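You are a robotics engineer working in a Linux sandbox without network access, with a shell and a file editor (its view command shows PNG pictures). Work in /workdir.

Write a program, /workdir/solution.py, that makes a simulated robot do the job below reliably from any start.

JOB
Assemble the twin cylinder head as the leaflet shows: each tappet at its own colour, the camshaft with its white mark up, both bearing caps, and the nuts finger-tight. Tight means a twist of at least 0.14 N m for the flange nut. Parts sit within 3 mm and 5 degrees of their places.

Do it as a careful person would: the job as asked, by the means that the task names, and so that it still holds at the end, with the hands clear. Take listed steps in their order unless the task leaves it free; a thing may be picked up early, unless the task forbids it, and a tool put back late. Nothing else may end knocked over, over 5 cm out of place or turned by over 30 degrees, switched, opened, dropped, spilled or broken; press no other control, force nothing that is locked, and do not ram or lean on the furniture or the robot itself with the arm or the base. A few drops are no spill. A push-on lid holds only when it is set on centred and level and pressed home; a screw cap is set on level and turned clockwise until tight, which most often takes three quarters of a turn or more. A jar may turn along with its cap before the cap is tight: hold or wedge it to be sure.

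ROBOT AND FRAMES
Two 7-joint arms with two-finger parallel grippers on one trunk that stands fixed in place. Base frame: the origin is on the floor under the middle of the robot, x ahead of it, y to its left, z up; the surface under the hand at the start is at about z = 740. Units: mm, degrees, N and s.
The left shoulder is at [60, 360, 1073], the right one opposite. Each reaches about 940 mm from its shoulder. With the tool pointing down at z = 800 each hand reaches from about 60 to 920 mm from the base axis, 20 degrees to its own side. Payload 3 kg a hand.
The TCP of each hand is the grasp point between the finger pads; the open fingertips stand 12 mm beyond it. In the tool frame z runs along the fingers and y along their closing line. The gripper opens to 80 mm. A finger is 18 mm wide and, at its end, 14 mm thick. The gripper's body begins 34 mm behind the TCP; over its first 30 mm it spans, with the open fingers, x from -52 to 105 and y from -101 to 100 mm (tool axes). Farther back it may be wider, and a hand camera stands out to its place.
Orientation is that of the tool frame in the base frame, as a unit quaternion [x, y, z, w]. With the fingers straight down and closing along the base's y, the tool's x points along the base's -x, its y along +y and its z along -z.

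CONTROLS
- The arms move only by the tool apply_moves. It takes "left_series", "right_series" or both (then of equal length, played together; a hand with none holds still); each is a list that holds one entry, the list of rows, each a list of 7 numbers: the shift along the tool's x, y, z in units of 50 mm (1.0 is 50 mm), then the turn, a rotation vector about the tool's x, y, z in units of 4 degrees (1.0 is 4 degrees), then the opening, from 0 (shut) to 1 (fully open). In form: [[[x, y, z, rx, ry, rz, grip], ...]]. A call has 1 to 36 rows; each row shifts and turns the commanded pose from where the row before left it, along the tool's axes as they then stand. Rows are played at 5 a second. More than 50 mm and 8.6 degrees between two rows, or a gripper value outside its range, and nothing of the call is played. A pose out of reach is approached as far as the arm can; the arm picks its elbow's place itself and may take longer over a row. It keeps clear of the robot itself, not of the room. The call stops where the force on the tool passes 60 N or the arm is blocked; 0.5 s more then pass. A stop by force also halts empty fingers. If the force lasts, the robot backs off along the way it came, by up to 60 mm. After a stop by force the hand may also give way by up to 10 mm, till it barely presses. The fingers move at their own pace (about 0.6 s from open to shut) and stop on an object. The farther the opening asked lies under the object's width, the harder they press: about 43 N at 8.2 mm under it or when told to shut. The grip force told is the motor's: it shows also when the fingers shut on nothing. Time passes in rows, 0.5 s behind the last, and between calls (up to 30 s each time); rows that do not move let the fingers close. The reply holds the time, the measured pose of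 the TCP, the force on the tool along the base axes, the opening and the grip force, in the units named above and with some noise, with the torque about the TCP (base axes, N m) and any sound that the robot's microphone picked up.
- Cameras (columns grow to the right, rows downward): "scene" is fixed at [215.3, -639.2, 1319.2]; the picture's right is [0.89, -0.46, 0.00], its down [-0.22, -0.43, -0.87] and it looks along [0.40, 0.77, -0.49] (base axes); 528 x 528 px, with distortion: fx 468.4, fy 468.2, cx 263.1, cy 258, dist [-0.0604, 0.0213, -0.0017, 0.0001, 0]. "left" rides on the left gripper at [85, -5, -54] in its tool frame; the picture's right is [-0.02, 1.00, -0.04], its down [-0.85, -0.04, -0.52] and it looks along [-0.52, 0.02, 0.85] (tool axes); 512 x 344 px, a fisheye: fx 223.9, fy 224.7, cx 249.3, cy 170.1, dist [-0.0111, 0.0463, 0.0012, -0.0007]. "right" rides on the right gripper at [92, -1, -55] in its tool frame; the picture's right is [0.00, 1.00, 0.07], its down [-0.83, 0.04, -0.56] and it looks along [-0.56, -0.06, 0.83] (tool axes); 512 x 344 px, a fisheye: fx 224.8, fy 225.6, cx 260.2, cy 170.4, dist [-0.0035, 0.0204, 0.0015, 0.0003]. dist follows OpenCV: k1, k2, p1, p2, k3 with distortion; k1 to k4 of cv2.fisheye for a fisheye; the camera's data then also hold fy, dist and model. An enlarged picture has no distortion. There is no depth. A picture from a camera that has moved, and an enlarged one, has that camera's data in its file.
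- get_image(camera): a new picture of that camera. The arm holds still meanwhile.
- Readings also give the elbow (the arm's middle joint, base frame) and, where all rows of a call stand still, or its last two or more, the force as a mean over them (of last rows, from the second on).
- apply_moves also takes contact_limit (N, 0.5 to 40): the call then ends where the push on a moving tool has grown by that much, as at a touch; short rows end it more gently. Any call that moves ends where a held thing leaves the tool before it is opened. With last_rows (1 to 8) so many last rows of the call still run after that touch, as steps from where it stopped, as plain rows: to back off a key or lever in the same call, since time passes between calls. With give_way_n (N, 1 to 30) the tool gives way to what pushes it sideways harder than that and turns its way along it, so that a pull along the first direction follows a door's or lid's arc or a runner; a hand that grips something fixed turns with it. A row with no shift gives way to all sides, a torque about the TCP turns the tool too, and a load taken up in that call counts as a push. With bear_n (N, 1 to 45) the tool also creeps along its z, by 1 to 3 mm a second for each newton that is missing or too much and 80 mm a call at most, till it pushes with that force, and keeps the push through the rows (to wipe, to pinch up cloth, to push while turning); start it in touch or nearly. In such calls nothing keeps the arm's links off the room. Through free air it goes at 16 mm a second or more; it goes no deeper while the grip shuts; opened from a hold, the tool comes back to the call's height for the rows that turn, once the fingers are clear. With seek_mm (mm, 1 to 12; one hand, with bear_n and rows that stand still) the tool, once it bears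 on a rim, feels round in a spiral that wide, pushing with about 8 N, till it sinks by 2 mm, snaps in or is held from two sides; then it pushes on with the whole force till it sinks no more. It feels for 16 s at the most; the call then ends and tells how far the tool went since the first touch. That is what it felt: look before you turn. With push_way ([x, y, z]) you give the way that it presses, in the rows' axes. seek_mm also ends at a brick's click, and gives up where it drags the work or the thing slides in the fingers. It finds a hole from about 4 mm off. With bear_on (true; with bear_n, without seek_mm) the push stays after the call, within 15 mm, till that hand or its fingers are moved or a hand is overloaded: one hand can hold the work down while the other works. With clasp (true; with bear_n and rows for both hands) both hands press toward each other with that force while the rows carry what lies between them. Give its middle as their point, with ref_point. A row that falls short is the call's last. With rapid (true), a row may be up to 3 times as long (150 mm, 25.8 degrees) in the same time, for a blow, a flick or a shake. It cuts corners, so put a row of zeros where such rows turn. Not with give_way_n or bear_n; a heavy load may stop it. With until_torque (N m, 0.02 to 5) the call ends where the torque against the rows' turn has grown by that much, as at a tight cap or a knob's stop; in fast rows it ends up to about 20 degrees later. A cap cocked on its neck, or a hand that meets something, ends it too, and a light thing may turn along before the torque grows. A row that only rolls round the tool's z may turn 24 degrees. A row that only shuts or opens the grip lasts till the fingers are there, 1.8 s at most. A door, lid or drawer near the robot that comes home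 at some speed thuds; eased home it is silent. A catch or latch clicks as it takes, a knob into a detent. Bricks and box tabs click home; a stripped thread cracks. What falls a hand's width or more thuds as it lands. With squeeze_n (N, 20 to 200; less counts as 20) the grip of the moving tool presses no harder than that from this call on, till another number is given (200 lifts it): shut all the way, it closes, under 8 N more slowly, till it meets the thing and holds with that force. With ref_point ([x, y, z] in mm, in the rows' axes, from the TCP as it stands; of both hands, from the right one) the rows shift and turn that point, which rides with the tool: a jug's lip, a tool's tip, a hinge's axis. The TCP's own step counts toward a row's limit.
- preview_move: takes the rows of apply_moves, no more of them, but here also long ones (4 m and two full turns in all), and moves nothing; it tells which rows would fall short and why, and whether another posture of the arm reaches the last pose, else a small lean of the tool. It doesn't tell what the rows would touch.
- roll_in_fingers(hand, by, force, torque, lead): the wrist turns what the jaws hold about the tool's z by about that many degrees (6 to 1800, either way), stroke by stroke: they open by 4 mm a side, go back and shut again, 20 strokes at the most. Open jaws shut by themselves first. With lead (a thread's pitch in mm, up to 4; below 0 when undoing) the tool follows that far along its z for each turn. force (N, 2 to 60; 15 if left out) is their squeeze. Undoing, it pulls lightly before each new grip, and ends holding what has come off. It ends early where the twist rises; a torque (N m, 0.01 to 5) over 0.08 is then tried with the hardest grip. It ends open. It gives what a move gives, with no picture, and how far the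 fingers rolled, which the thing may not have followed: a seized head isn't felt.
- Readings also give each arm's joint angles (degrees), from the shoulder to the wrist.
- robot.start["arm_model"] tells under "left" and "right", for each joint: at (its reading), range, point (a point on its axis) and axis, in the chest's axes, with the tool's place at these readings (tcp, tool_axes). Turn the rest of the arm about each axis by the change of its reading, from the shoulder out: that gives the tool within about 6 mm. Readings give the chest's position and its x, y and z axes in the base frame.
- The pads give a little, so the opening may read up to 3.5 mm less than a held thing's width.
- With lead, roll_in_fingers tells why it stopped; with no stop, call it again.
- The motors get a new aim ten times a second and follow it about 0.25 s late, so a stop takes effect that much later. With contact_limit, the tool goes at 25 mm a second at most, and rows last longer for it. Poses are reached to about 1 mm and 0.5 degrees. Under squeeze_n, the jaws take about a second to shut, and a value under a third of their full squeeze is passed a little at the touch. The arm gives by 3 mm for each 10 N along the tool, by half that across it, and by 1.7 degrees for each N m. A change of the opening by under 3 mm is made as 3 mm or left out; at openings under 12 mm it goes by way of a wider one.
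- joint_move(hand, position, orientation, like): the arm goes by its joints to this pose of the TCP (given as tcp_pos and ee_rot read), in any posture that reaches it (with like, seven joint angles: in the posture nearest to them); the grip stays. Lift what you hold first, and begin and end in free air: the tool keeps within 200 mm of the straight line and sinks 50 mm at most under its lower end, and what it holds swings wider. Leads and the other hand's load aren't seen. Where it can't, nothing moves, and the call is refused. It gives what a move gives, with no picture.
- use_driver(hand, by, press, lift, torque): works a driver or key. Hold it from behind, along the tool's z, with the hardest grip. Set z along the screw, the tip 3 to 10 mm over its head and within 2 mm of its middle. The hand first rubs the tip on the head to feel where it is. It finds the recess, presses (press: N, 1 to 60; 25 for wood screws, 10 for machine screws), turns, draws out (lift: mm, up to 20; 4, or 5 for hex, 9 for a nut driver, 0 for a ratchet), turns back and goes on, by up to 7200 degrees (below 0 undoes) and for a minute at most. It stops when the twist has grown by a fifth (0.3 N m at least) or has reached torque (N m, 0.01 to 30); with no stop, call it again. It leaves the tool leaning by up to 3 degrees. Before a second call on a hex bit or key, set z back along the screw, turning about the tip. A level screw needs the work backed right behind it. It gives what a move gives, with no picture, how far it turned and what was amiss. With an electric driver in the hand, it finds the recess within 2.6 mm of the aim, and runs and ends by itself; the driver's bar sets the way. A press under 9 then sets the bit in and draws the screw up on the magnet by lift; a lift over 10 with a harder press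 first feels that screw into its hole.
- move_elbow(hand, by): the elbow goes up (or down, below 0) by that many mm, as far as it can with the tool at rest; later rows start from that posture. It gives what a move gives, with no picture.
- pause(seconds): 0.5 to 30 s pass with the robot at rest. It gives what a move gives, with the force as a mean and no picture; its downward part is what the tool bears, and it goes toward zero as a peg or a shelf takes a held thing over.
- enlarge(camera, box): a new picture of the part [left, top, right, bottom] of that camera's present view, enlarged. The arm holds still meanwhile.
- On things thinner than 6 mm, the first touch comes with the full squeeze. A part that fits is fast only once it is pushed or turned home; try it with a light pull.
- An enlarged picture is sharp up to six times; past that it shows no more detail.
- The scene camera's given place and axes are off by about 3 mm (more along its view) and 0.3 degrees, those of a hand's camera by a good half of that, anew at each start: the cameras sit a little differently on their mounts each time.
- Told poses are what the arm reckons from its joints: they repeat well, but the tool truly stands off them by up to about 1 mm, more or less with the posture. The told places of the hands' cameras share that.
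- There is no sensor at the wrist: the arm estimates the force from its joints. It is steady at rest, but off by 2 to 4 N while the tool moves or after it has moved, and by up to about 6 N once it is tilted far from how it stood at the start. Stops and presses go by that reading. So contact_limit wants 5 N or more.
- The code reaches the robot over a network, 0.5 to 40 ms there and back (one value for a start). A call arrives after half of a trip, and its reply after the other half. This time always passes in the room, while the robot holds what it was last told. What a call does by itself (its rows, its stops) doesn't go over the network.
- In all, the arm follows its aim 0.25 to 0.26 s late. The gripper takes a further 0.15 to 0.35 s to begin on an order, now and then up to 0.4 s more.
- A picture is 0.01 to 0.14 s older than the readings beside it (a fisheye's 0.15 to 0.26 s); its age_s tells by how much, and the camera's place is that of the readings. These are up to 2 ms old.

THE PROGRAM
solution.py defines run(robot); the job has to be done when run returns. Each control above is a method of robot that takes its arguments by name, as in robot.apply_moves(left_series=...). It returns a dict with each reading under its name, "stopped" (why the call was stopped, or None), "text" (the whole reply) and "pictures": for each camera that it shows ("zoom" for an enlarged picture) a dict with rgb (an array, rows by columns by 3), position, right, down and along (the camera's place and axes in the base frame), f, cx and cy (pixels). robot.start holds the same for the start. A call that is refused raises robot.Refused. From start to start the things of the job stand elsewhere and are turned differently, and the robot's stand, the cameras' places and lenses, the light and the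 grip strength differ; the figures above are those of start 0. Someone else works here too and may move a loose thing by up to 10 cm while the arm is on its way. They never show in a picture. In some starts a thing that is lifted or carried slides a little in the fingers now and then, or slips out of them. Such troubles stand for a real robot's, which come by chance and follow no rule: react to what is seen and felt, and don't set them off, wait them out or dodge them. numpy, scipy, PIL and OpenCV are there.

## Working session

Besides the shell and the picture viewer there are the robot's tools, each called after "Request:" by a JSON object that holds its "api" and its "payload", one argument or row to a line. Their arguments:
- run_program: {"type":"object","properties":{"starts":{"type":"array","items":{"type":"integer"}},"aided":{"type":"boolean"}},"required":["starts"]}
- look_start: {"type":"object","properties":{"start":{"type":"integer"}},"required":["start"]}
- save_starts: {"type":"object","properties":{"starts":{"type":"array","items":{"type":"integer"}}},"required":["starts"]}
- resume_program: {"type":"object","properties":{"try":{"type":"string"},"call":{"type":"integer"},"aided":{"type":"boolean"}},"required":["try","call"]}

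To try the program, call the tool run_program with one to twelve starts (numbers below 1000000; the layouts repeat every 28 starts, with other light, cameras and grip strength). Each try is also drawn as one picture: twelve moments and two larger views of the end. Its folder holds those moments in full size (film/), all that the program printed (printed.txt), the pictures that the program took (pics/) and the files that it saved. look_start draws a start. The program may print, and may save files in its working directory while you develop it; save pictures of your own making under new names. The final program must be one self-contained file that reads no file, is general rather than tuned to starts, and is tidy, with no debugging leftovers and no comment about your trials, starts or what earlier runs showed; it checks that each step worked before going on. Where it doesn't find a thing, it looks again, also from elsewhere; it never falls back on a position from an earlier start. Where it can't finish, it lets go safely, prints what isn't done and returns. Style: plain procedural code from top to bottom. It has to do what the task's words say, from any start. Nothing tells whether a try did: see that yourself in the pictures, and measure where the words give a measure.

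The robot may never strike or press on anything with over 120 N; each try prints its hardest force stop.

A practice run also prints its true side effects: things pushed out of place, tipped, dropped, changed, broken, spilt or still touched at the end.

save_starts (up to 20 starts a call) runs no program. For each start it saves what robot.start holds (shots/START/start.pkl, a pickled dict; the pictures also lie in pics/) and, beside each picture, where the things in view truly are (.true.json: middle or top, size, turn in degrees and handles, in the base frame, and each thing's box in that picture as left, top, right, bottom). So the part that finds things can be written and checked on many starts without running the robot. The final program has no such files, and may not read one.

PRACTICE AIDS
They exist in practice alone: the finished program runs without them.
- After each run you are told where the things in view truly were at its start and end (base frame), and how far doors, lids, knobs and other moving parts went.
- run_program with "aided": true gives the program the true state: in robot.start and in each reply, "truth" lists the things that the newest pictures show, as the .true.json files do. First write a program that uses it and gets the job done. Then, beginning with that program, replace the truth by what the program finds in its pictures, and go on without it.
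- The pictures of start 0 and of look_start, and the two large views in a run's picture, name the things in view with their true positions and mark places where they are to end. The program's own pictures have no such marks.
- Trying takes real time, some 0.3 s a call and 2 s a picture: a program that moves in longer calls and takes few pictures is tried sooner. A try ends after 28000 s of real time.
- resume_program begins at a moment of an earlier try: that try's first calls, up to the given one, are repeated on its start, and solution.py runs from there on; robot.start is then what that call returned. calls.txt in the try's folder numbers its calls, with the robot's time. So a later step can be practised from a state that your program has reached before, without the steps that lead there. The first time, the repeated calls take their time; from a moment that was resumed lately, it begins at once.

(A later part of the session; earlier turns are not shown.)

```bash
cd /workdir && cat src/f_survey.py src/g_plan.py
```

```text
# ---------------------------------------------------------------- getting to know the work place

EYE_HEIGHT = 420
NEEDED = {"tappet": 4, "camshaft": 1, "cap": 2, "nut": 4}


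def over_head(world, x, y, z=0):
    return apply(world.head, (x, y, z))


def spot_head(world, model):
    """Look over the table from one place after another until the head shows."""
    for x, y in itertools.product((490, 620, 380), (130, -130, 400, -400)):
        target = np.array([x + 70, y, world.table])
        arm = go_and_see(world, np.array([x, y, world.table + EYE_HEIGHT]), target)
        view = picture(world, arm, target, 250)
        pose, score = find_head(model, view, world.table)
        if score > 0.35:
            return pose, view
    raise RuntimeError("the cylinder head is nowhere to be seen")


def measure_head(world):
    """Find the head's pose, the scale of the set, the colours' order and the leaflet."""
    model = head_model()
    pose, first = spot_head(world, model)
    arm = min(world.arms, key=lambda arm: np.linalg.norm(arm.shoulder - pose[:3, 3]))
    close, wide = [], []
    for x, y in ((-150, -60), (150, -60), (0, 40)):
        middle = apply(pose, (0, 0, RIM_Z))
        go_and_see(world, apply(pose, (x, y, 0)) + EYE_HEIGHT * UP, apply(pose, (x / 2, 70, 0)), [arm])
        close.append(dict(picture(world, arm, middle, 150), arm=arm))
        wide.append(picture(world, arm, apply(pose, (x / 2, 70, 0)), 290))
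        starts = [magnified(pose, factor, first["pose"][:3, 3]) for factor in np.arange(0.94, 1.07, 0.02)]
        pose, _ = max((fit(model, start, [first] + close, (5, 5, 10, 0, 0, 2, 0.04), (8, 5, 3))
                       for start in starts), key=lambda result: result[1])
    pose, score = fit(model, pose, close, (3, 3, 5, 0, 0, 1, 0.02), (3, 1.5, 1.5))
    world.colours = [max((colour_at(view, apply(pose, patch_points(x))) for view in close),
                         key=lambda result: result[1])[0] for x in BORE_X]
    if score < 0.3 or set(world.colours) != set(COLOURS):
        raise RuntimeError("the cylinder head does not look as expected")
    world.scale, world.table, world.bare_head = pose[2, 2], pose[2, 3], close
    world.head = magnified(pose, 1 / world.scale, pose[:3, 3])
    world.models = {name: scaled(make(), world.scale) for name, make in (
        ("head", head_model), ("rest", rest_model), ("tappet", tappet_model), ("camshaft", camshaft_model),
        ("cap", cap_model), ("nut", nut_model))}
    world.fixtures.append((world.models["head"], world.head))
    measure_leaflet(world, wide)


def measure_leaflet(world, views):
    """Add the leaflet to the things that the hands must keep clear of."""
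    light = np.zeros(GRID.shape[:2], bool)
    for view in views:
        view["screens"] = view["fingers"] + world.fixtures
        bare = map_table(world, view)
        palest = view["log"].min(2)
        if bare.any():
            white = (palest > np.median(palest[bare]) + 0.5) & ~silhouette(view, view["screens"], 4)
            light |= on_grid(view, white, world.table)
    rough = find_leaflet(world.head, light & ~world.bare)
    if rough is None:
        return
    pose, score = fit(leaflet_model(), rough, views, (15, 10, 2, 1, 0, 3, 0.04), (30, 15, 8, 4))
    scale = np.linalg.norm(pose[:3, 0])
    if score > 0.4:
        world.fixtures.append((scaled(leaflet_model(4), scale), magnified(pose, 1 / scale, pose[:3, 3])))
    else:
        world.fixtures.append((leaflet_model(25), rough))


def map_table(world, view):
    """Add the bare table that a view shows to the map; gives its pixels."""
    round_head = apply(world.head, lattice((-250, 250), (-140, 80), (0, 0), 10).reshape(-1, 3))
    bare = bare_pixels(view, np.vstack([round_head, GRID[world.bare] + world.table * UP]))
    world.bare |= on_grid(view, bare, world.table)
    return bare


def add_part(world, kind, pose, view):
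    model = world.models[kind]
    colour = tappet_colour(model, pose, view)[0] if kind == "tappet" else None
    world.parts.append(SimpleNamespace(kind=kind, model=model, pose=pose, colour=colour, seated=False))


def forget(world, part):
    world.parts = [other for other in world.parts if other is not part]
    world.last_seen = part.pose[:3, 3]


def missing(world):
    return [kind for kind, count in NEEDED.items() if sum(part.kind == kind for part in world.parts) < count]


def find_camshaft(world, arm, view, bare):
    model = world.models["camshaft"]
    spots = list(large_spots(view, odd_pixels(view, bare), world.table + 28)[:3])
    if world.rest is not None:
        spots += [apply(world.rest, (0, 0, REST_Z * world.scale)), over_head(world, 0, 0, SADDLE_Z * world.scale)]
    for spot in spots:
        pose, score = find_long_thing(model, view, spot, 70)
        if score > 0.2:
            close = picture(world, arm, apply(pose, (-14, 0, 0)), 160)
            pose, score = fit_camshaft(model, pose, close)
            if score > 0.36:
                add_part(world, "camshaft", pose, close)
                return


def find_rest(world, arm, view, bare):
    spots = [part.pose[:3, 3] for part in world.parts if part.kind == "camshaft"]
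    for spot in spots + list(large_spots(view, odd_pixels(view, bare), world.table)[:2]):
        spot = np.r_[spot[:2], world.table]
        if in_picture(view, spot, 40):
            pose, score = find_long_thing(world.models["rest"], picture(world, arm, spot, 170), spot, 100)
            if score > 0.48:
                world.rest = pose
                world.fixtures.append((world.models["rest"], pose))
                return


def look_over_table(world, arm, target, radius):
    """From where the hand stands, map the table round a target and name what lies there."""
    view = picture(world, arm, target, radius)
    bare = map_table(world, view)
    if "camshaft" in missing(world):
        find_camshaft(world, arm, view, bare)
    if world.rest is None and "camshaft" not in missing(world):
        view["screens"] = view["fingers"] + known_things(world)
        find_rest(world, arm, view, bare)
    models = {kind: world.models[kind] for kind in ("tappet", "cap", "nut")}
    tried = []
    while set(missing(world)) & set(models) and len(tried) < 18:
        view["screens"] = view["fingers"] + known_things(world)
        spots = [spot for spot in small_spots(view, odd_pixels(view, bare), world.table)
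                 if np.linalg.norm(spot - target) < radius and all(np.linalg.norm(spot - old) > 22 for old in tried)]
        if not spots:
            return
        tried.append(spots[0])
        close = picture(world, arm, spots[0] + 10 * UP, 75)
        found = identify(models, close, spots[0], 30)
        if found and found[0] in missing(world):
            add_part(world, *found, close)


def survey(world):
    """Look for every part that is not accounted for, first where one was last seen."""
    stations = [over_head(world, x, y) for x, y in ((0, -130), (-270, -70), (270, -70), (200, 90), (-200, 90),
                                                    (0, 110), (430, -20), (-430, -20), (150, -220), (-150, -220))]
    if world.last_seen is not None:
        stations.append(np.r_[world.last_seen[:2], world.table])
        stations.sort(key=lambda station: np.linalg.norm(station - world.last_seen))
    for station in stations:
        if not missing(world):
            return
        arm = go_and_see(world, station + EYE_HEIGHT * UP, station)
        look_over_table(world, arm, station, 240)


# ---------------------------------------------------------------- planning a grip

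HOVER = 60
LEAD = 1.25
ENTRY = {"tappet": 14.5, "camshaft": 15.5, "cap": 33.7, "nut": 15.7}  # a part engages this high over its seat
GUIDED = {"tappet": 7, "camshaft": 2, "cap": 20, "nut": 11}  # and may be let go from this high


def list_seats(world):
    """The parts' places in the leaflet's order, each with all poses at which its part fits."""
    places = [("tappet", colour, (x, 0, FLOOR_Z + 0.5 + TAPPET_HEIGHT / 2), 15)
              for x, colour in zip(BORE_X, world.colours)]
    places += [("camshaft", None, (0, 0, SADDLE_Z), 360)]
    places += [("cap", None, (x, 0, SADDLE_Z + 0.3 + CAP_HEIGHT / 2), 180) for x in (-SADDLE_X, SADDLE_X)]
    places += [("nut", None, (x, y, SADDLE_Z + 0.6 + CAP_HEIGHT + NUT_HEIGHT / 2), 15)
               for x in (-SADDLE_X, SADDLE_X) for y in (STUD_Y, -STUD_Y)]
    return [SimpleNamespace(kind=kind, colour=colour, part=None, done=False,
                            poses=[world.head @ frame(np.multiply(place, world.scale), yaw)
                                   for yaw in range(0, 360, step)])
            for kind, colour, place, step in places]


def pinches(world, part):
    """Ways to pinch a part: a cost, the point between the pads, their closing line and a twist.

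    With a twist the hand stands askew, and the part turns into line as the fingers shut.
    """
    up = part.pose[2, 2]
    if part.kind == "tappet":
        ways = [(0, (0, 0, 8 * up), across, 0) for across in ring(1, 0, count=24)]
    elif part.kind == "nut":
        ways = [(k % 2 * 1.5, (0, 0, 2.5 * up), across, 0) for k, across in enumerate(ring(1, 0, count=12, phase=30))]
    elif part.kind == "camshaft":
        ways = [(cost, (x, 0, 0), across, 0) for x, cost in ((0, 0), (-40, 2))
                for across in ring(1, 0, count=24)[:, [2, 0, 1]]]
    else:
        ways = [((abs(y) + abs(twist)) / 8, (0, y, 4 * up), across, twist)
                for y in (0, -20, 20) for across in ring(1, 0, count=4)[:, [0, 2, 1]] for twist in (0, -20, 20, -35, 35)]
        ways += [(4, (0, 0, 4 * up), (0, side, 0), 0) for side in (-1, 1)]
    return [(cost, apply(part.pose, np.multiply(point, world.scale)), part.pose[:3, :3] @ across, twist)
            for cost, point, across, twist in ways]


def span(model, held):
    """How wide a held part is between the pads."""
    points = apply(held, model["edges"][:, :3])
    return 2 * abs(points[(abs(points[:, 0]) < 9.5) & (points[:, 2] < 12.5), 1]).max(initial=0)


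def table_lean(kind, held):
    """The pitch and roll, as far as the table allows, that bring a held part nearest to upright."""
    up = held[:3, 2]
    level = np.cross(held[:3, 0 if kind == "camshaft" else 1], (0, 1, 0))
    if kind in ("cap", "camshaft") and np.linalg.norm(level) > 0.7 and up[2] > -0.3:
        up = (0, np.copysign(1, up[1]), 0) - np.sign(level[2]) * level
    return np.clip(lean_for(up), (-26, -27), (42, 27))


def drawn_back(tool, by=HOVER):
    """The hand's pose farther up, along the faces of its pads."""
    return shifted(tool, by * unit(UP - tool[2, 1] * tool[:3, 1]))


def room_for(world, points, pose, without=None):
    """The room that points of the hand have at this pose; none if they reach the table."""
    points = apply(pose, points)
    return clearance(points, known_things(world, without), 10) if points[:, 2].min() > world.table + 1 else 0


def distrust(world, arm, pose):
    """A cost for poses like those at which this hand has failed."""
    return 3 * sum(other is arm and distance(pose, failed) < 40 and turn_between(pose, failed) < 25
                   for other, failed in world.failures)


def plan_seating(world, arm, part, held, seat):
    """The cost and the pose at which a part held like this can be seated, or None."""
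    if angle_between(held[:3, 2], -UP) > 50 or part.colour != seat.colour:
        return None
    body, options = body_of(arm, span(part.model, held) + 6), []
    for pose in seat.poses:
        tool = shifted(pose @ inverse(held), (GUIDED[part.kind] - 2) * world.scale * UP)
        effort = strain(arm, tool)
        if effort < 1:
            turn = turn_between(arm.aim, tool) / 60 if arm.part else 0
            options.append((4 * effort + turn + distrust(world, arm, tool), pose, tool))
    best = None
    for cost, pose, tool in sorted(options, key=lambda option: option[0]):
        if best and cost > best[0] - 0.5:
            break
        room = room_for(world, body, tool, part)
        cost += max(0, 5 - room) / 2
        if room > 1 and (not best or cost < best[0]):
            best = cost, pose
    return best


def list_grips(world, part):
    """Every grip on a part that an arm can reach, with a first guess at its cost."""
    grips = []
    pitches = (0, 12, -12, 24, -24, 34, 42, -38)
    for (cost, point, across, twist), pitch in itertools.product(pinches(world, part), pitches):
        yaw, roll = np.degrees([np.arctan2(-across[0], across[1]), np.arcsin(np.clip(across[2], -1, 1))])
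        if abs(roll) > 35:
            continue
        below = {"nut": 5.5, "camshaft": 10}.get(part.kind, 7) * world.scale
        beyond = max(3, (below - 9 * abs(np.sin(np.radians(pitch)))) / np.cos(np.radians(pitch)))
        square, tool = (tool_frame(point, yaw + turn, pitch, roll) @ frame((0, 0, beyond - 12)) for turn in (0, twist))
        held = inverse(square) @ part.pose
        width = span(part.model, inverse(tool) @ part.pose)
        tilt_left = angle_between((tool_frame(point, 0, *table_lean(part.kind, held)) @ held)[:3, 2], UP)
        cost += (max(pitch, -2 * pitch) + abs(roll)) / 12 + tilt_left / 3
        for arm, (margin, extra) in itertools.product(world.arms, ((5, 0), (2.2, 2))):
            effort = strain(arm, tool)
            if effort < 1 and width < 77.5:
                detour = turn_between(arm.aim, tool) / 70 + (distance(arm.aim, arm.parking) < 30)
                grips.append(SimpleNamespace(
                    arm=arm, part=part, tool=tool, held=held, opening=min(80, width + 2 * margin),
                    checked=False, cost=cost + extra + 4 * effort + detour + distrust(world, arm, tool)))
    return grips


def further_cost(world, seat, grip):
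    """What a grip costs in room, in sight of the part and in the work that follows."""
    arm, part = grip.arm, grip.part
    room = room_for(world, body_of(arm, grip.opening), grip.tool, part)
    if room < 1:
        return np.inf
    view = dict(arm.lens, pose=drawn_back(grip.tool) @ arm.mount, screens=known_things(world, part))
    unseen = 1 - in_sight(view, apply(part.pose, part.model["edges"][::5, :3]) + UP).mean()
    seating = plan_seating(world, arm, part, grip.held, seat)
    return (10 - room) / 3 + 12 * unseen + (seating[0] if seating else 12)


def plan_grip(world, parts, seat):
    """The cheapest grip that the robot can carry out; dear checks are made only as needed."""
    grips = [grip for part in parts for grip in list_grips(world, part)]
    while grips:
        grips.sort(key=lambda grip: -grip.cost)
        grip = grips.pop()
        if not grip.checked:
            grip.cost, grip.checked = grip.cost + further_cost(world, seat, grip) - 1.5, True
            grips += [grip] if np.isfinite(grip.cost) else []
        elif can_follow(world, grip.arm, [grip.tool]):
            return grip
    raise RuntimeError(f"no hand can take the {seat.kind} where it lies")
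```

```bash
cd /workdir && cat src/h_handle.py src/z_run.py w/debug.py w/quick.py w/ed.py w/dev.py
```

```text
# ---------------------------------------------------------------- handling a part


def views_of(world, arm, part, pose):
    """Close pictures of a part; the camshaft needs two."""
    if part.kind == "camshaft":
        return [picture(world, arm, apply(pose, (x * world.scale, 0, 0)), 58, part) for x in (-95, 45)]
    return [picture(world, arm, pose[:3, 3], np.linalg.norm(part.model["corners"], axis=1).max() + 14, part)]


def look_again(world, arm, part):
    """Measure a loose part from close by; one that is no longer there is forgotten."""
    views = views_of(world, arm, part, part.pose)
    pose = refit(part, part.pose, views, (3, 3, 1, 1, 1, 4))
    if pose is None or not looks_right(part.kind, part.model, pose, views[0]):
        forget(world, part)
        return False
    part.pose = pose
    return True


def measure_held(world, arm):
    """See how the part sits in the fingers; tells whether it shows there.

    One picture tells little about depth, so that is measured only if the part has slid.
    """
    if arm.gap < 5:
        return False
    views = views_of(world, arm, arm.part, arm.tool @ arm.held)
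    tool = views[0]["tool"]
    expected = tool @ arm.held
    x, _, z = (arm.held - arm.mount)[:3, 3]
    axes = (tool @ frame(pitch=np.degrees(np.arctan2(x, z))))[:3, :3]
    pose = refit(arm.part, expected, views, (3, 1, 3, 1.9, 5, 1.9), axes)
    if pose is None:
        return False
    if abs((pose - expected)[:3, 3] @ axes[:, 0]) < 1 and angle_between(pose[:3, 2], expected[:3, 2]) < 3:
        pose, _ = fit(arm.part.model, shifted(pose, (expected - pose)[:3, 3]), views,
                      (1, 1, 0.15, 0.5, 0.5, 0.5), (2, 1, 1), axes)
    arm.held = inverse(tool) @ pose
    return True


def let_go(arm, rise=35):
    """Open the fingers a little and lift them off; a cap that stands on an edge is nudged over first."""
    part, arm.part = arm.part, None
    part.pose = arm.tool @ arm.held
    set_fingers(arm, arm.gap + 8)
    if part.kind == "cap" and part.pose[2, 2] < 0.7:
        move(arm, shifted(arm.aim, -20 * unit(part.pose[:3, 2] * (1, 1, 0))), 3, contact_limit=8)
    move(arm, drawn_back(arm.aim, rise), 8)


def pick(world, parts, seat):
    """Grip one of the parts; gives the arm that holds it, or None."""
    grip = plan_grip(world, parts, seat)
    for _ in range(3):
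        arm, part, hover = grip.arm, grip.part, drawn_back(grip.tool)
        arm.opening = grip.opening
        if not travel(world, arm, hover) or not look_again(world, arm, part):
            break
        grip = plan_grip(world, [part], seat)
        if grip.arm is not arm or turn_between(hover, grip.tool) > 45:
            continue
        arm.opening = grip.opening
        if travel(world, arm, drawn_back(grip.tool)) and move_exactly(arm, grip.tool, 7, 0.9):
            set_fingers(arm, 0)
            arm.part, arm.held = part, inverse(arm.tool) @ grip.tool @ grip.held
            arm.held[1, 3] = grip.held[1, 3]
            if abs(arm.gap + 1 - span(part.model, grip.held)) < 4.5 and measure_held(world, arm):
                return arm
            arm.part = None
            set_fingers(arm, grip.opening)
        move(arm, drawn_back(grip.tool), 10)
        break
    world.failures.append((grip.arm, grip.tool))
    return None


def places_to_set_down(world, arm, seat):
    """Poses of the hand that lay its part on free table, or the camshaft on its rest, with their costs."""
    part, options = arm.part, []
    body = body_of(arm, arm.gap + 8)
    if part.kind == "camshaft" and world.rest is not None:
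        options += [(0, world.rest @ frame((0, 0, REST_Z * world.scale), yaw, 0, roll) @ inverse(arm.held))
                    for yaw in (0, 180) for roll in range(0, 360, 10)]
    free = CELL * ndimage.distance_transform_edt(ndimage.binary_closing(world.bare))[::6, ::6]
    free -= np.linalg.norm(part.model["corners"], axis=1).max()
    for yaw in range(0, 360, 30):
        tool = tool_frame(world.table * UP, yaw, *table_lean(part.kind, arm.held))
        lowest = min(apply(tool @ arm.held, part.model["corners"])[:, 2].min(), apply(tool, body)[:, 2].min() - 2)
        options += [(3 + max(0, 70 - room) / 10 + np.linalg.norm(spot[:2] - arm.tool[:2, 3]) / 150,
                     shifted(tool, spot + (world.table - lowest) * UP))
                    for spot, room in zip(GRID[::6, ::6][free > 25], free[free > 25])]
    aligned = part.kind == "camshaft"
    return [(cost + 5 * strain(arm, tool) + turn_between(arm.aim, tool) / 90 + distrust(world, arm, tool)
             + aligned * turn_between(tool @ arm.held, seat.poses[0]) / 15, tool) for cost, tool in options]


def set_down(world, arm, seat):
    """Lay the held part down, as near upright as can be, to take it anew."""
    part = arm.part
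    body = body_of(arm, arm.gap + 8)
    others = [(other.model, other.pose) for other in world.parts if other is not part]
    tools = (tool for _, tool in sorted(places_to_set_down(world, arm, seat), key=lambda option: option[0])
             if room_for(world, body, tool) > 3
             and clearance(apply(tool @ arm.held, part.model["edges"][:, :3]), others, 40) > 30)
    for tool in itertools.islice(tools, 0, 60, 5):
        if arm.gap > 5 and can_follow(world, arm, [tool]) and travel(world, arm, shifted(tool, 35 * UP)):
            move(arm, tool, 4, contact_limit=8)
            if distance(arm.tool, tool) < 12:
                let_go(arm, HOVER)
                break
    if arm.part and arm.gap > 5:
        raise RuntimeError(f"there is no place to lay the {part.kind} down")
    arm.part = None
    forget(world, part)


def locate_head(world, arm, seat):
    """How far the head stands off its known place, as this camera sees it from here."""
    point = seat.poses[0][:3, 3]
    view = picture(world, arm, point, 120 if seat.kind == "camshaft" else 70)
    pose, score = fit(world.models["head"], world.head, [view], (1.5, 1.5, 1.5, 0.2, 0.2, 0.3), (3, 1.5, 1), pivot=point)
    return pose @ inverse(world.head) if score > 0.25 else np.eye(4)


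def line_up(world, arm, seat):
    """Bring the held part right over its seat; gives the hand's pose that would seat it, or None."""
    lift = (ENTRY[seat.kind] * world.scale + 8) * UP
    offset = None
    for _ in range(5):
        seating = plan_seating(world, arm, arm.part, arm.held, seat)
        if seating is None:
            return None
        goal = (np.eye(4) if offset is None else offset) @ seating[1] @ inverse(arm.held)
        hover = shifted(goal, lift)
        if offset is not None and distance(arm.tool, hover) < 12 and turn_between(arm.tool, hover) < 4:
            move_exactly(arm, shifted(hover, -4 * UP))
            seat.offset = offset
            return goal if arm.gap > 5 else None
        if can_follow(world, arm, [goal]) and travel(world, arm, shifted(hover, 4 * UP)):
            if not measure_held(world, arm):
                return None
            offset = locate_head(world, arm, seat)
        elif arm.gap > 5:
            world.failures.append((arm, goal))
            measure_held(world, arm)
        else:
            return None
    return None


def lower_in(world, arm, seat, goal):
    """Lower the part as far as the fingers have room; tells whether its seat now guides it."""
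    body, guided = body_of(arm, arm.gap + 8), GUIDED[seat.kind] * world.scale
    lifts = np.arange(7 * world.scale if seat.kind == "nut" else -0.5, guided - 1, 0.5)
    lift = next((lift for lift in lifts if room_for(world, body, shifted(goal, lift * UP)) > 1.5), lifts[-1])
    if not move(arm, shifted(goal, lift * UP), 3, contact_limit=9) and arm.tool[2, 3] > goal[2, 3] + guided:
        move(arm, at_height(arm.aim, goal[2, 3] + lift), 1.5, contact_limit=12)
    if seat.kind != "camshaft" and arm.tool[2, 3] > goal[2, 3] + guided and arm.gap > 5:
        play(arm, [arm.aim] * 3, bear_n=8, seek_mm=3, push_way=(-arm.aim[2, :3]).tolist())
    return arm.gap > 5 and arm.tool[2, 3] < goal[2, 3] + guided


def seat_error(world, arm, part, seat):
    """Look at a part in its seat; gives how high it stands and how far it is tilted, or None."""
    place = seat.offset @ min(seat.poses, key=lambda pose: turn_between(pose, part.pose))
    if part.kind == "camshaft":
        arm = go_and_see(world, place[:3, 3] + 260 * UP, place[:3, 3], [arm])
        view = picture(world, arm, apply(place, (-14, 0, 0)), 150, part)
        pose, score = fit_camshaft(part.model, place, view)
        pose = refit(part, shifted(pose, (place - pose)[:3, 3]), [view], (1, 1, 0.5, 1.9, 1.9, 1)) if score > 0.33 else None
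    else:
        views = views_of(world, arm, part, blend(place, part.pose, 0.5))
        poses = (refit(part, at_height(place, z), views, (0.2, 0.2, 3, 1.9, 1.9, 1.9))
                 for z in np.arange(place[2, 3] + 2, part.pose[2, 3] + 8, 6))
        pose = next((pose for pose in poses if pose is not None), None)
    if pose is None:
        return None
    part.pose = pose
    return pose[2, 3] - place[2, 3], angle_between(pose[:3, 2], place[:3, 2])


def press_home(world, arm, part):
    """Push on the top of a part with the shut fingers."""
    start = arm.aim
    set_fingers(arm, 0)
    move(arm, shifted(start, (part.pose - start)[:3, 3] * (1, 1, 0)), 5, contact_limit=8)
    move(arm, at_height(arm.aim, part.pose[2, 3] - ENTRY[part.kind] / 2), 3, contact_limit=15)
    move(arm, at_height(arm.aim, start[2, 3]), 8)
    set_fingers(arm, 40)


def insert(world, arm, seat):
    """Put the held part into its seat and let go; tells whether that came about."""
    for _ in range(3):
        goal = line_up(world, arm, seat)
        if goal is None:
            return False
        if lower_in(world, arm, seat, goal):
            let_go(arm)
            return True
        move(arm, at_height(arm.aim, goal[2, 3] + ENTRY[seat.kind] + 12), 4)
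        world.failures.append((arm, goal))
    return False


def sits_well(world, arm, part, seat):
    """Check a part that was let go in its seat, and press it home if it stands high."""
    error = seat_error(world, arm, part, seat)
    if error and error[0] > 2:
        press_home(world, arm, part)
        error = seat_error(world, arm, part, seat)
    if error is None:
        forget(world, part)
    return error is not None and error[0] < 2 and error[1] < 3


def tighten(world, arm, nut, seat):
    """Run a nut down its stud until it lies on the cap and takes the torque."""
    torques, tight = [0.2, 0.2, 0.17, 0.15, 0.15], False
    for _ in range(10):
        error = seat_error(world, arm, nut, seat)
        if error is None:
            forget(world, nut)
            return False
        down = error[0] < 1.5
        if down and tight:
            return True
        if not torques:
            break
        stud = at_height(seat.offset @ seat.poses[0], nut.pose[2, 3] + 12 - 3 * world.scale)[:3, 3]
        tool = min((tool_frame(stud, heading(nut.pose) + yaw) for yaw in range(0, 360, 60)),
                   key=lambda tool: 4 * strain(arm, tool) + turn_between(arm.aim, tool) / 90)
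        arm.opening = 24.0
        move(arm, at_height(tool, arm.aim[2, 3]))
        move_exactly(arm, tool)
        reply = arm.robot.roll_in_fingers(hand=arm.hand, by=min(1800, 500 + 360 * error[0] / LEAD), lead=LEAD,
                                          torque=torques.pop(0) if down else torques[0])
        note(arm, reply, resync=True)
        tight = "torque asked" in (reply["stopped"] or "")
        move(arm, shifted(arm.aim, 25 * UP), 8)
    raise RuntimeError("a nut does not come tight")


def loose_parts(world, seat):
    """The loose parts for this seat; else tappets that hide their colour."""
    if seat.kind in missing(world):
        survey(world)
    for colour in (seat.colour, None):
        parts = [part for part in world.parts if (part.kind, part.colour, part.seated) == (seat.kind, colour, False)]
        if parts:
            return parts
    raise RuntimeError(f"a {seat.kind} is nowhere to be seen")


def install(world, seat):
    """Fetch a part for a seat and fit it, starting over whenever a step fails."""
    world.failures = []
    for _ in range(16):
        arm = pick(world, loose_parts(world, seat), seat)
        if arm is None:
            continue
        part = arm.part
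        if not insert(world, arm, seat):
            set_down(world, arm, seat)
        elif (tighten if seat.kind == "nut" else sits_well)(world, arm, part, seat):
            seat.part, seat.done, part.seated = part, True, True
            return
    raise RuntimeError(f"a {seat.kind} does not go into its place")


def run(robot):
    arms = [new_arm(robot, hand) for hand in ("left", "right")]
    world = SimpleNamespace(arms=arms, table=740.0, fixtures=[], parts=[], rest=None, last_seen=None,
                            bare=np.zeros(GRID.shape[:2], bool), failures=[])
    for arm in arms:
        calibrate_camera(world, arm)
    measure_head(world)
    survey(world)
    for seat in list_seats(world):
        install(world, seat)
    for arm in arms:
        make_way(world, arm)


# ================================================================ development wrappers
import time as _time, pickle as _pickle, os as _os, traceback as _tb
from PIL import Image as _Image
np.set_printoptions(precision=2, suppress=True, linewidth=200)
_D = dict(n=0, calls=0, t=0, truth=[], world=None, depth=0, pics=0, t0=_time.time(), reply={}, events=[])
def _log(*a):
    with open('debug.txt', 'a') as f: print('%4d %5.0f' % (_D['calls'], _D['t']), '  ' * _D['depth'], *a, file=f)
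def _fmt(x):
    if isinstance(x, np.ndarray) and x.shape == (4, 4):
        return 'P(%s y%.1f t%.1f)' % (x[:3, 3].round(1), np.degrees(np.arctan2(-x[0,1],x[1,1])), angle_between(x[:3, 2], UP))
    if isinstance(x, np.ndarray): return str(x.round(2)) if x.size < 8 else 'arr'
    if isinstance(x, SimpleNamespace):
        if hasattr(x, 'arms'): _D['world'] = x; return ''
        if hasattr(x, 'hand'): return x.hand
        if hasattr(x, 'poses'): return 'seat' + (str(x.poses[0][:3, 3].round(1)) if _D['depth'] == 0 else '')
        if hasattr(x, 'checked'): return '%s %s w%.1f c%.1f' % (x.arm.hand, _fmt(x.tool), x.opening, x.cost)
        return '{' + ' '.join(_fmt(v) for k, v in vars(x).items() if k not in ('model','views')) + '}'
    if isinstance(x, dict): return ''
    if isinstance(x, (list, tuple)): return '(' + ','.join(_fmt(v) for v in x[:4]) + ')'
    if isinstance(x, (float, np.floating)): return '%.2f' % x
    return str(x)
def _trace(name, pre=True):
    if name not in globals(): return
    f = globals()[name]
    def g(*a, **k):
        s = name + ' ' + ' '.join(_fmt(v) for v in a) + ''.join(' %s=%s' % (n, _fmt(v)) for n, v in k.items()); t = _time.process_time()
        if pre: _log(s)
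        _D['depth'] += 1
        try: r = f(*a, **k)
        finally: _D['depth'] -= 1
        if name == 'locate_head': _log('  head off', apply(r, a[2].poses[0][:3, 3]) - a[2].poses[0][:3, 3], Rotation.from_matrix(r[:3, :3]).as_rotvec(degrees=True), [round(b[2], 2) for b in _last[-1]['best'].values()]); return r
        _log(('<' + name) if pre else s, '->', _fmt(r), '[%.1fs]' % (_time.process_time() - t) if _time.process_time() - t > 1 else '')
        if name in _EVENT and (r is None or r is False): _D['events'].append('%s@%d' % (name, _D['calls']))
        return r
    globals()[name] = g
_EVENT = ('pick', 'sits_well', 'tighten', 'travel', 'line_up', 'lower_in', 'look_again', 'measure_held')
for _n in ('measure_head survey go_and_see install pick insert set_down tighten line_up lower_in sits_well search_head press_home').split(): _trace(_n)
for _n in ('find_head find_leaflet identify fit_camshaft find_long_thing travel look_again measure_held locate_head forget seat_error plan_grip').split(): _trace(_n, False)
_fit = fit; _picture = picture; _last = []
def picture(*a, **k):
    _flush()
    v = _picture(*a, **k); v['id'] = _D['calls']; v['best'] = {}; _last.append(v)
    if _D.get('keep'): _pickle.dump({k: x for k, x in v.items() if k in ('f','fy','cx','cy','pose','tool','fisheye')} | dict(truth=_D['truth'], gap=a[1].gap), open('v%04d.pkl' % v['id'], 'wb'))
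    return v
def fit(model, pose, views, *a, **k):
    r = _fit(model, pose, views, *a, **k)
    for v in views:
        key = len(model['edges'])
        if 'best' in v and r[1] >= v['best'].get(key, (0, 0, 0.2))[2]: v['best'][key] = (model, r[0], r[1], v['pose'], list(v['screens']))
    return r
_note = note
def note(arm, reply, resync=False):
    aim = arm.aim; r = _note(arm, reply, resync)
    if not r and not reply['stopped'] and not resync: _log('  ! short', arm.hand, (arm.tool - aim)[:3, 3], round(turn_between(arm.tool, aim), 1), reply[arm.hand + '_joint angles'], reply['text'].split('chest axes')[-1].split('\n')[1:])
    return r
_sf = set_fingers
def set_fingers(arm, o):
    _sf(arm, o)
    if o == 0: _log('  shut', arm.gap)
_refit = refit
def refit(part, pose, views, slack, axes=np.eye(3)):
    r = _refit(part, pose, views, slack, axes); b = views[0].get('best', {}).get(len(part.model['edges']), (0, 0, 0))[2]
    _log('  refit', part.kind, '%.2f' % b, None if r is None else ((r - pose)[:3, 3] @ axes, Rotation.from_matrix(r[:3, :3] @ pose[:3, :3].T).as_rotvec(degrees=True) @ axes).__repr__().replace('array', '').replace(' ', ''))
    return r
def _flush(keep=3):
    while len(_last) > keep:
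        v = _last.pop(0); im = np.ascontiguousarray(v['rgb']).copy()
        for j, (m, T, s, P, sc) in enumerate(v['best'].values()):
            w = dict(v, pose=P, screens=sc); c = [(0, 255, 0), (255, 0, 255), (0, 255, 255)][j % 3]
            for u in project(w, visible_edges(m, T, w)[0]): cv2.circle(im, (int(u[0] * 8), int(u[1] * 8)), 7, c, -1, cv2.LINE_AA, 3)
            cv2.putText(im, '%.2f' % s, (70 + 60 * j, 18), 0, .6, c, 2)
        cv2.putText(im, '%d' % v['id'], (2, 18), 0, .6, (255, 255, 0), 2)
        _Image.fromarray(im).save('o%04d.jpg' % v['id'], quality=80)
class _Robot:
    def __init__(self, r): self._r = r
    def __getattr__(self, n):
        x = getattr(self._r, n)
        if n in ('start', 'Refused'): return x
        def g(**k):
            if n == 'apply_moves' and '_hook' in globals(): _hook(self._r, k)
            r = x(**k); _D['calls'] += 1; _D['t'] = r.get('time_s', _D['t']); _D['truth'] = r.get('truth', _D['truth'])
            h = k.get('hand') or ('left' if 'left_series' in k else 'right')
            if n == 'preview_move':
                if any('fall short' in q for q in r): _log('  preview:', r['text'][:230].replace('\n', ' '))
            elif n != 'enlarge' and (r['stopped'] or n != 'apply_moves' or (len(k) > 1 and k.get('contact_limit') != 9)):
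                _log('  *', n, {a: b for a, b in k.items() if 'series' not in a}, r[h + '_tcp_pos'], 'F', r[h + '_contact_force'], 'gap', r[h + '_finger_gap'], r['text'].split('chest axes')[-1].split('\n')[1:])
            elif 'heard' in r['text']: _log('  * heard', r['text'].split('heard')[1][:60])
            return r
        return g
_run = run
def run(robot):
    try: _run(_Robot(robot))
    except Exception as e: print(''.join(_tb.format_exception(e)[-2:])[-300:]); _log(_tb.format_exc())
    finally:
        _flush(0); w = _D['world']
        if w is not None and hasattr(w, 'head'):
            _log('head', _fmt(w.head), w.scale, [_fmt(p) for _, p in w.fixtures[1:]])
            for p in w.parts: _log(_fmt(p), (apply(inverse(w.head), p.pose[:3, 3]) / w.scale).round(1))
            _Image.fromarray((w.bare[::-1, ::-1] * 255).astype(np.uint8)).save('bare.png')
            for a in w.arms: a.robot = None; a.lens = {k: v for k, v in a.lens.items() if k != 'log'}
            w.bare_head = [{k: x for k, x in v.items() if k not in ('log', 'best')} for v in w.bare_head]
            _pickle.dump(w, open('world.pkl', 'wb'))
        print('real %.0f cpu %.0f' % (_time.time() - _D['t0'], _time.process_time()), *_D['events'])


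def tighten(world, arm, nut, seat):
    e = seat_error(world, arm, nut, seat)
    if e is None: forget(world, nut)
    return e is not None
import glob
def rep(a,b,n=1):
    hit=[f for f in sorted(glob.glob('/workdir/src/*.py')) if a in open(f).read()]
    assert len(hit)==1,(hit,a)
    s=open(hit[0]).read();assert n==0 or s.count(a)==n,(s.count(a),a)
    open(hit[0],'w').write(s.replace(a,b))
def fun(name,text):
    import re
    hit=[f for f in sorted(glob.glob('/workdir/src/*.py')) if f'\ndef {name}(' in open(f).read()]
    assert len(hit)==1,(hit,name)
    s=open(hit[0]).read();a=s.index(f'\ndef {name}(')+1;b=s.find('\n\n\n',a);b=len(s) if b<0 else b+3
    open(hit[0],'w').write(s[:a]+(text.strip('\n')+'\n\n\n' if text.strip() else '')+s[b:])
import json,glob,numpy as np,cv2,sys
sys.path.insert(0,'/workdir/w')
from PIL import Image
from base import proj,Rot
np.set_printoptions(precision=2,suppress=True,linewidth=170)
def load(f):
    f=f.replace('.png','')
    p=json.load(open(f+'.json'))
    for k in('position','right','down','along','dist'):
        if k in p:p[k]=np.array(p[k],float)
    p['rgb']=np.array(Image.open(f+'.png').convert('RGB'));p['file']=f
    return p
def loads(pat): return [load(f) for f in sorted(glob.glob(pat))]
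def ray(p,uv):
    uv=np.asarray(uv,float)
    x=(uv[...,0]-p['cx'])/p['f'];y=(uv[...,1]-p['cy'])/p.get('fy',p['f'])
    d=x[...,None]*p['right']+y[...,None]*p['down']+p['along']
    return d/np.linalg.norm(d,axis=-1,keepdims=True)
def tri(obs):
    A=np.zeros((3,3));b=np.zeros(3)
    for p,uv in obs:
        d=ray(p,uv);M=np.eye(3)-np.outer(d,d);A+=M;b+=M@p['position']
    X=np.linalg.solve(A,b)
    return X,np.array([np.linalg.norm(proj(p,X)-uv) for p,uv in obs])
def rect(p,o,ex,ey,xr,yr,res):
    xs=np.arange(xr[0],xr[1],res);ys=np.arange(yr[0],yr[1],res)
    X=np.asarray(o)+xs[None,:,None]*np.asarray(ex)+ys[:,None,None]*np.asarray(ey)
    uv=proj(p,X).astype(np.float32)
    return cv2.remap(p['rgb'],uv[...,0],uv[...,1],cv2.INTER_CUBIC)
def grid(im,xr,yr,res,st=10):
    im=im.copy();o=im.copy()
    for x in np.arange(np.ceil(xr[0]/st)*st,xr[1],st):
        u=int(round((x-xr[0])/res));cv2.line(o,(u,0),(u,im.shape[0]),(0,255,255),1);cv2.putText(im,'%d'%x,(u+1,10),0,.35,(255,255,0));cv2.putText(o,'%d'%x,(u+1,10),0,.35,(255,255,0))
    for y in np.arange(np.ceil(yr[0]/st)*st,yr[1],st):
        v=int(round((y-yr[0])/res));cv2.line(o,(0,v),(im.shape[1],v),(0,255,255),1);cv2.putText(im,'%d'%y,(0,v-1),0,.35,(255,255,0));cv2.putText(o,'%d'%y,(0,v-1),0,.35,(255,255,0))
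    return cv2.addWeighted(im,.75,o,.25,0)
def tile(ims,cols,out,scale=1):
    ims=[np.dstack([i]*3) if i.ndim==2 else i for i in ims]
    if scale!=1: ims=[cv2.resize(i,None,fx=scale,fy=scale,interpolation=cv2.INTER_AREA if scale<1 else cv2.INTER_CUBIC) for i in ims]
    h=max(i.shape[0] for i in ims);w=max(i.shape[1] for i in ims)
    M=np.zeros((h*((len(ims)+cols-1)//cols),w*cols,3),np.uint8)
    for k,i in enumerate(ims): M[k//cols*h:k//cols*h+i.shape[0],k%cols*w:k%cols*w+i.shape[1]]=i
    Image.fromarray(M).save(out)
def logged(run,pat=''):
    L=json.load(open(run+'/log.json'));F=sorted(f for f in glob.glob(run+'/pics/*.png') if '/000_' not in f)
    out=[]
    for l,f in zip(L,F):
        if l['tag'].startswith(pat) if not pat.endswith('$') else l['tag']==pat[:-1]:
            p=load(f);p.update(l);out.append(p)
    assert len(L)==len(F),(len(L),len(F))
    return out
def src(*names):
    g={}
    for f in sorted(glob.glob('/workdir/src/*.py')):
        exec(compile(open(f).read(),f,'exec'),g)
    return g
def draw(G,view,items,scale=1):
    im=cv2.resize(np.clip(view['rgb']*(100/max(30,np.median(view['rgb'].max(2))))if np.median(view['rgb'].max(2))<100 else view['rgb'],0,255).astype(np.uint8),None,fx=scale,fy=scale,interpolation=cv2.INTER_CUBIC if scale>=1 else cv2.INTER_AREA)
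    for m,T in items:
        P,_,_,pol=G['visible_edges'](m,T,view)
        for (u,v),s in zip((G['project'](view,P)+.5)*scale-.5,pol):
            cv2.circle(im,(int(u*8),int(v*8)),8,(255,0,255) if s else (0,255,0),-1,cv2.LINE_AA,3)
    return im
def tool(p):
    T=np.eye(4);T[:3,:3]=Rot.from_quat(p['q']).as_matrix();T[:3,3]=p['p'];return T
def views(G,s,pat,run='011'):
    import pickle
    CAL=pickle.load(open('/workdir/w/cal.pkl','rb'));out=[]
    for p in logged(f'/workdir/runs/{run}_start{s}',pat):
        v=G['make_view'](p);M,T=CAL[s,p['h']]
        W=v['pose']@np.linalg.inv(M);v['pose']=W@np.linalg.inv(T)@M
        v['screens']=[(G['finger_model'](p['gap']),W)];v['tool']=W
        v.update({k:p[k] for k in('tag','truth','h','X','gap')});out.append(v)
    return out
def truth0(s):
    T={}
    for l in json.load(open(f'/workdir/runs/011_start{s}/log.json')):
        if l['tag']=='survey':
            for t in l['truth']:T[t['name'],round(t['centre'][0]/3),round(t['centre'][1]/3)]=t
    return list(T.values())
```

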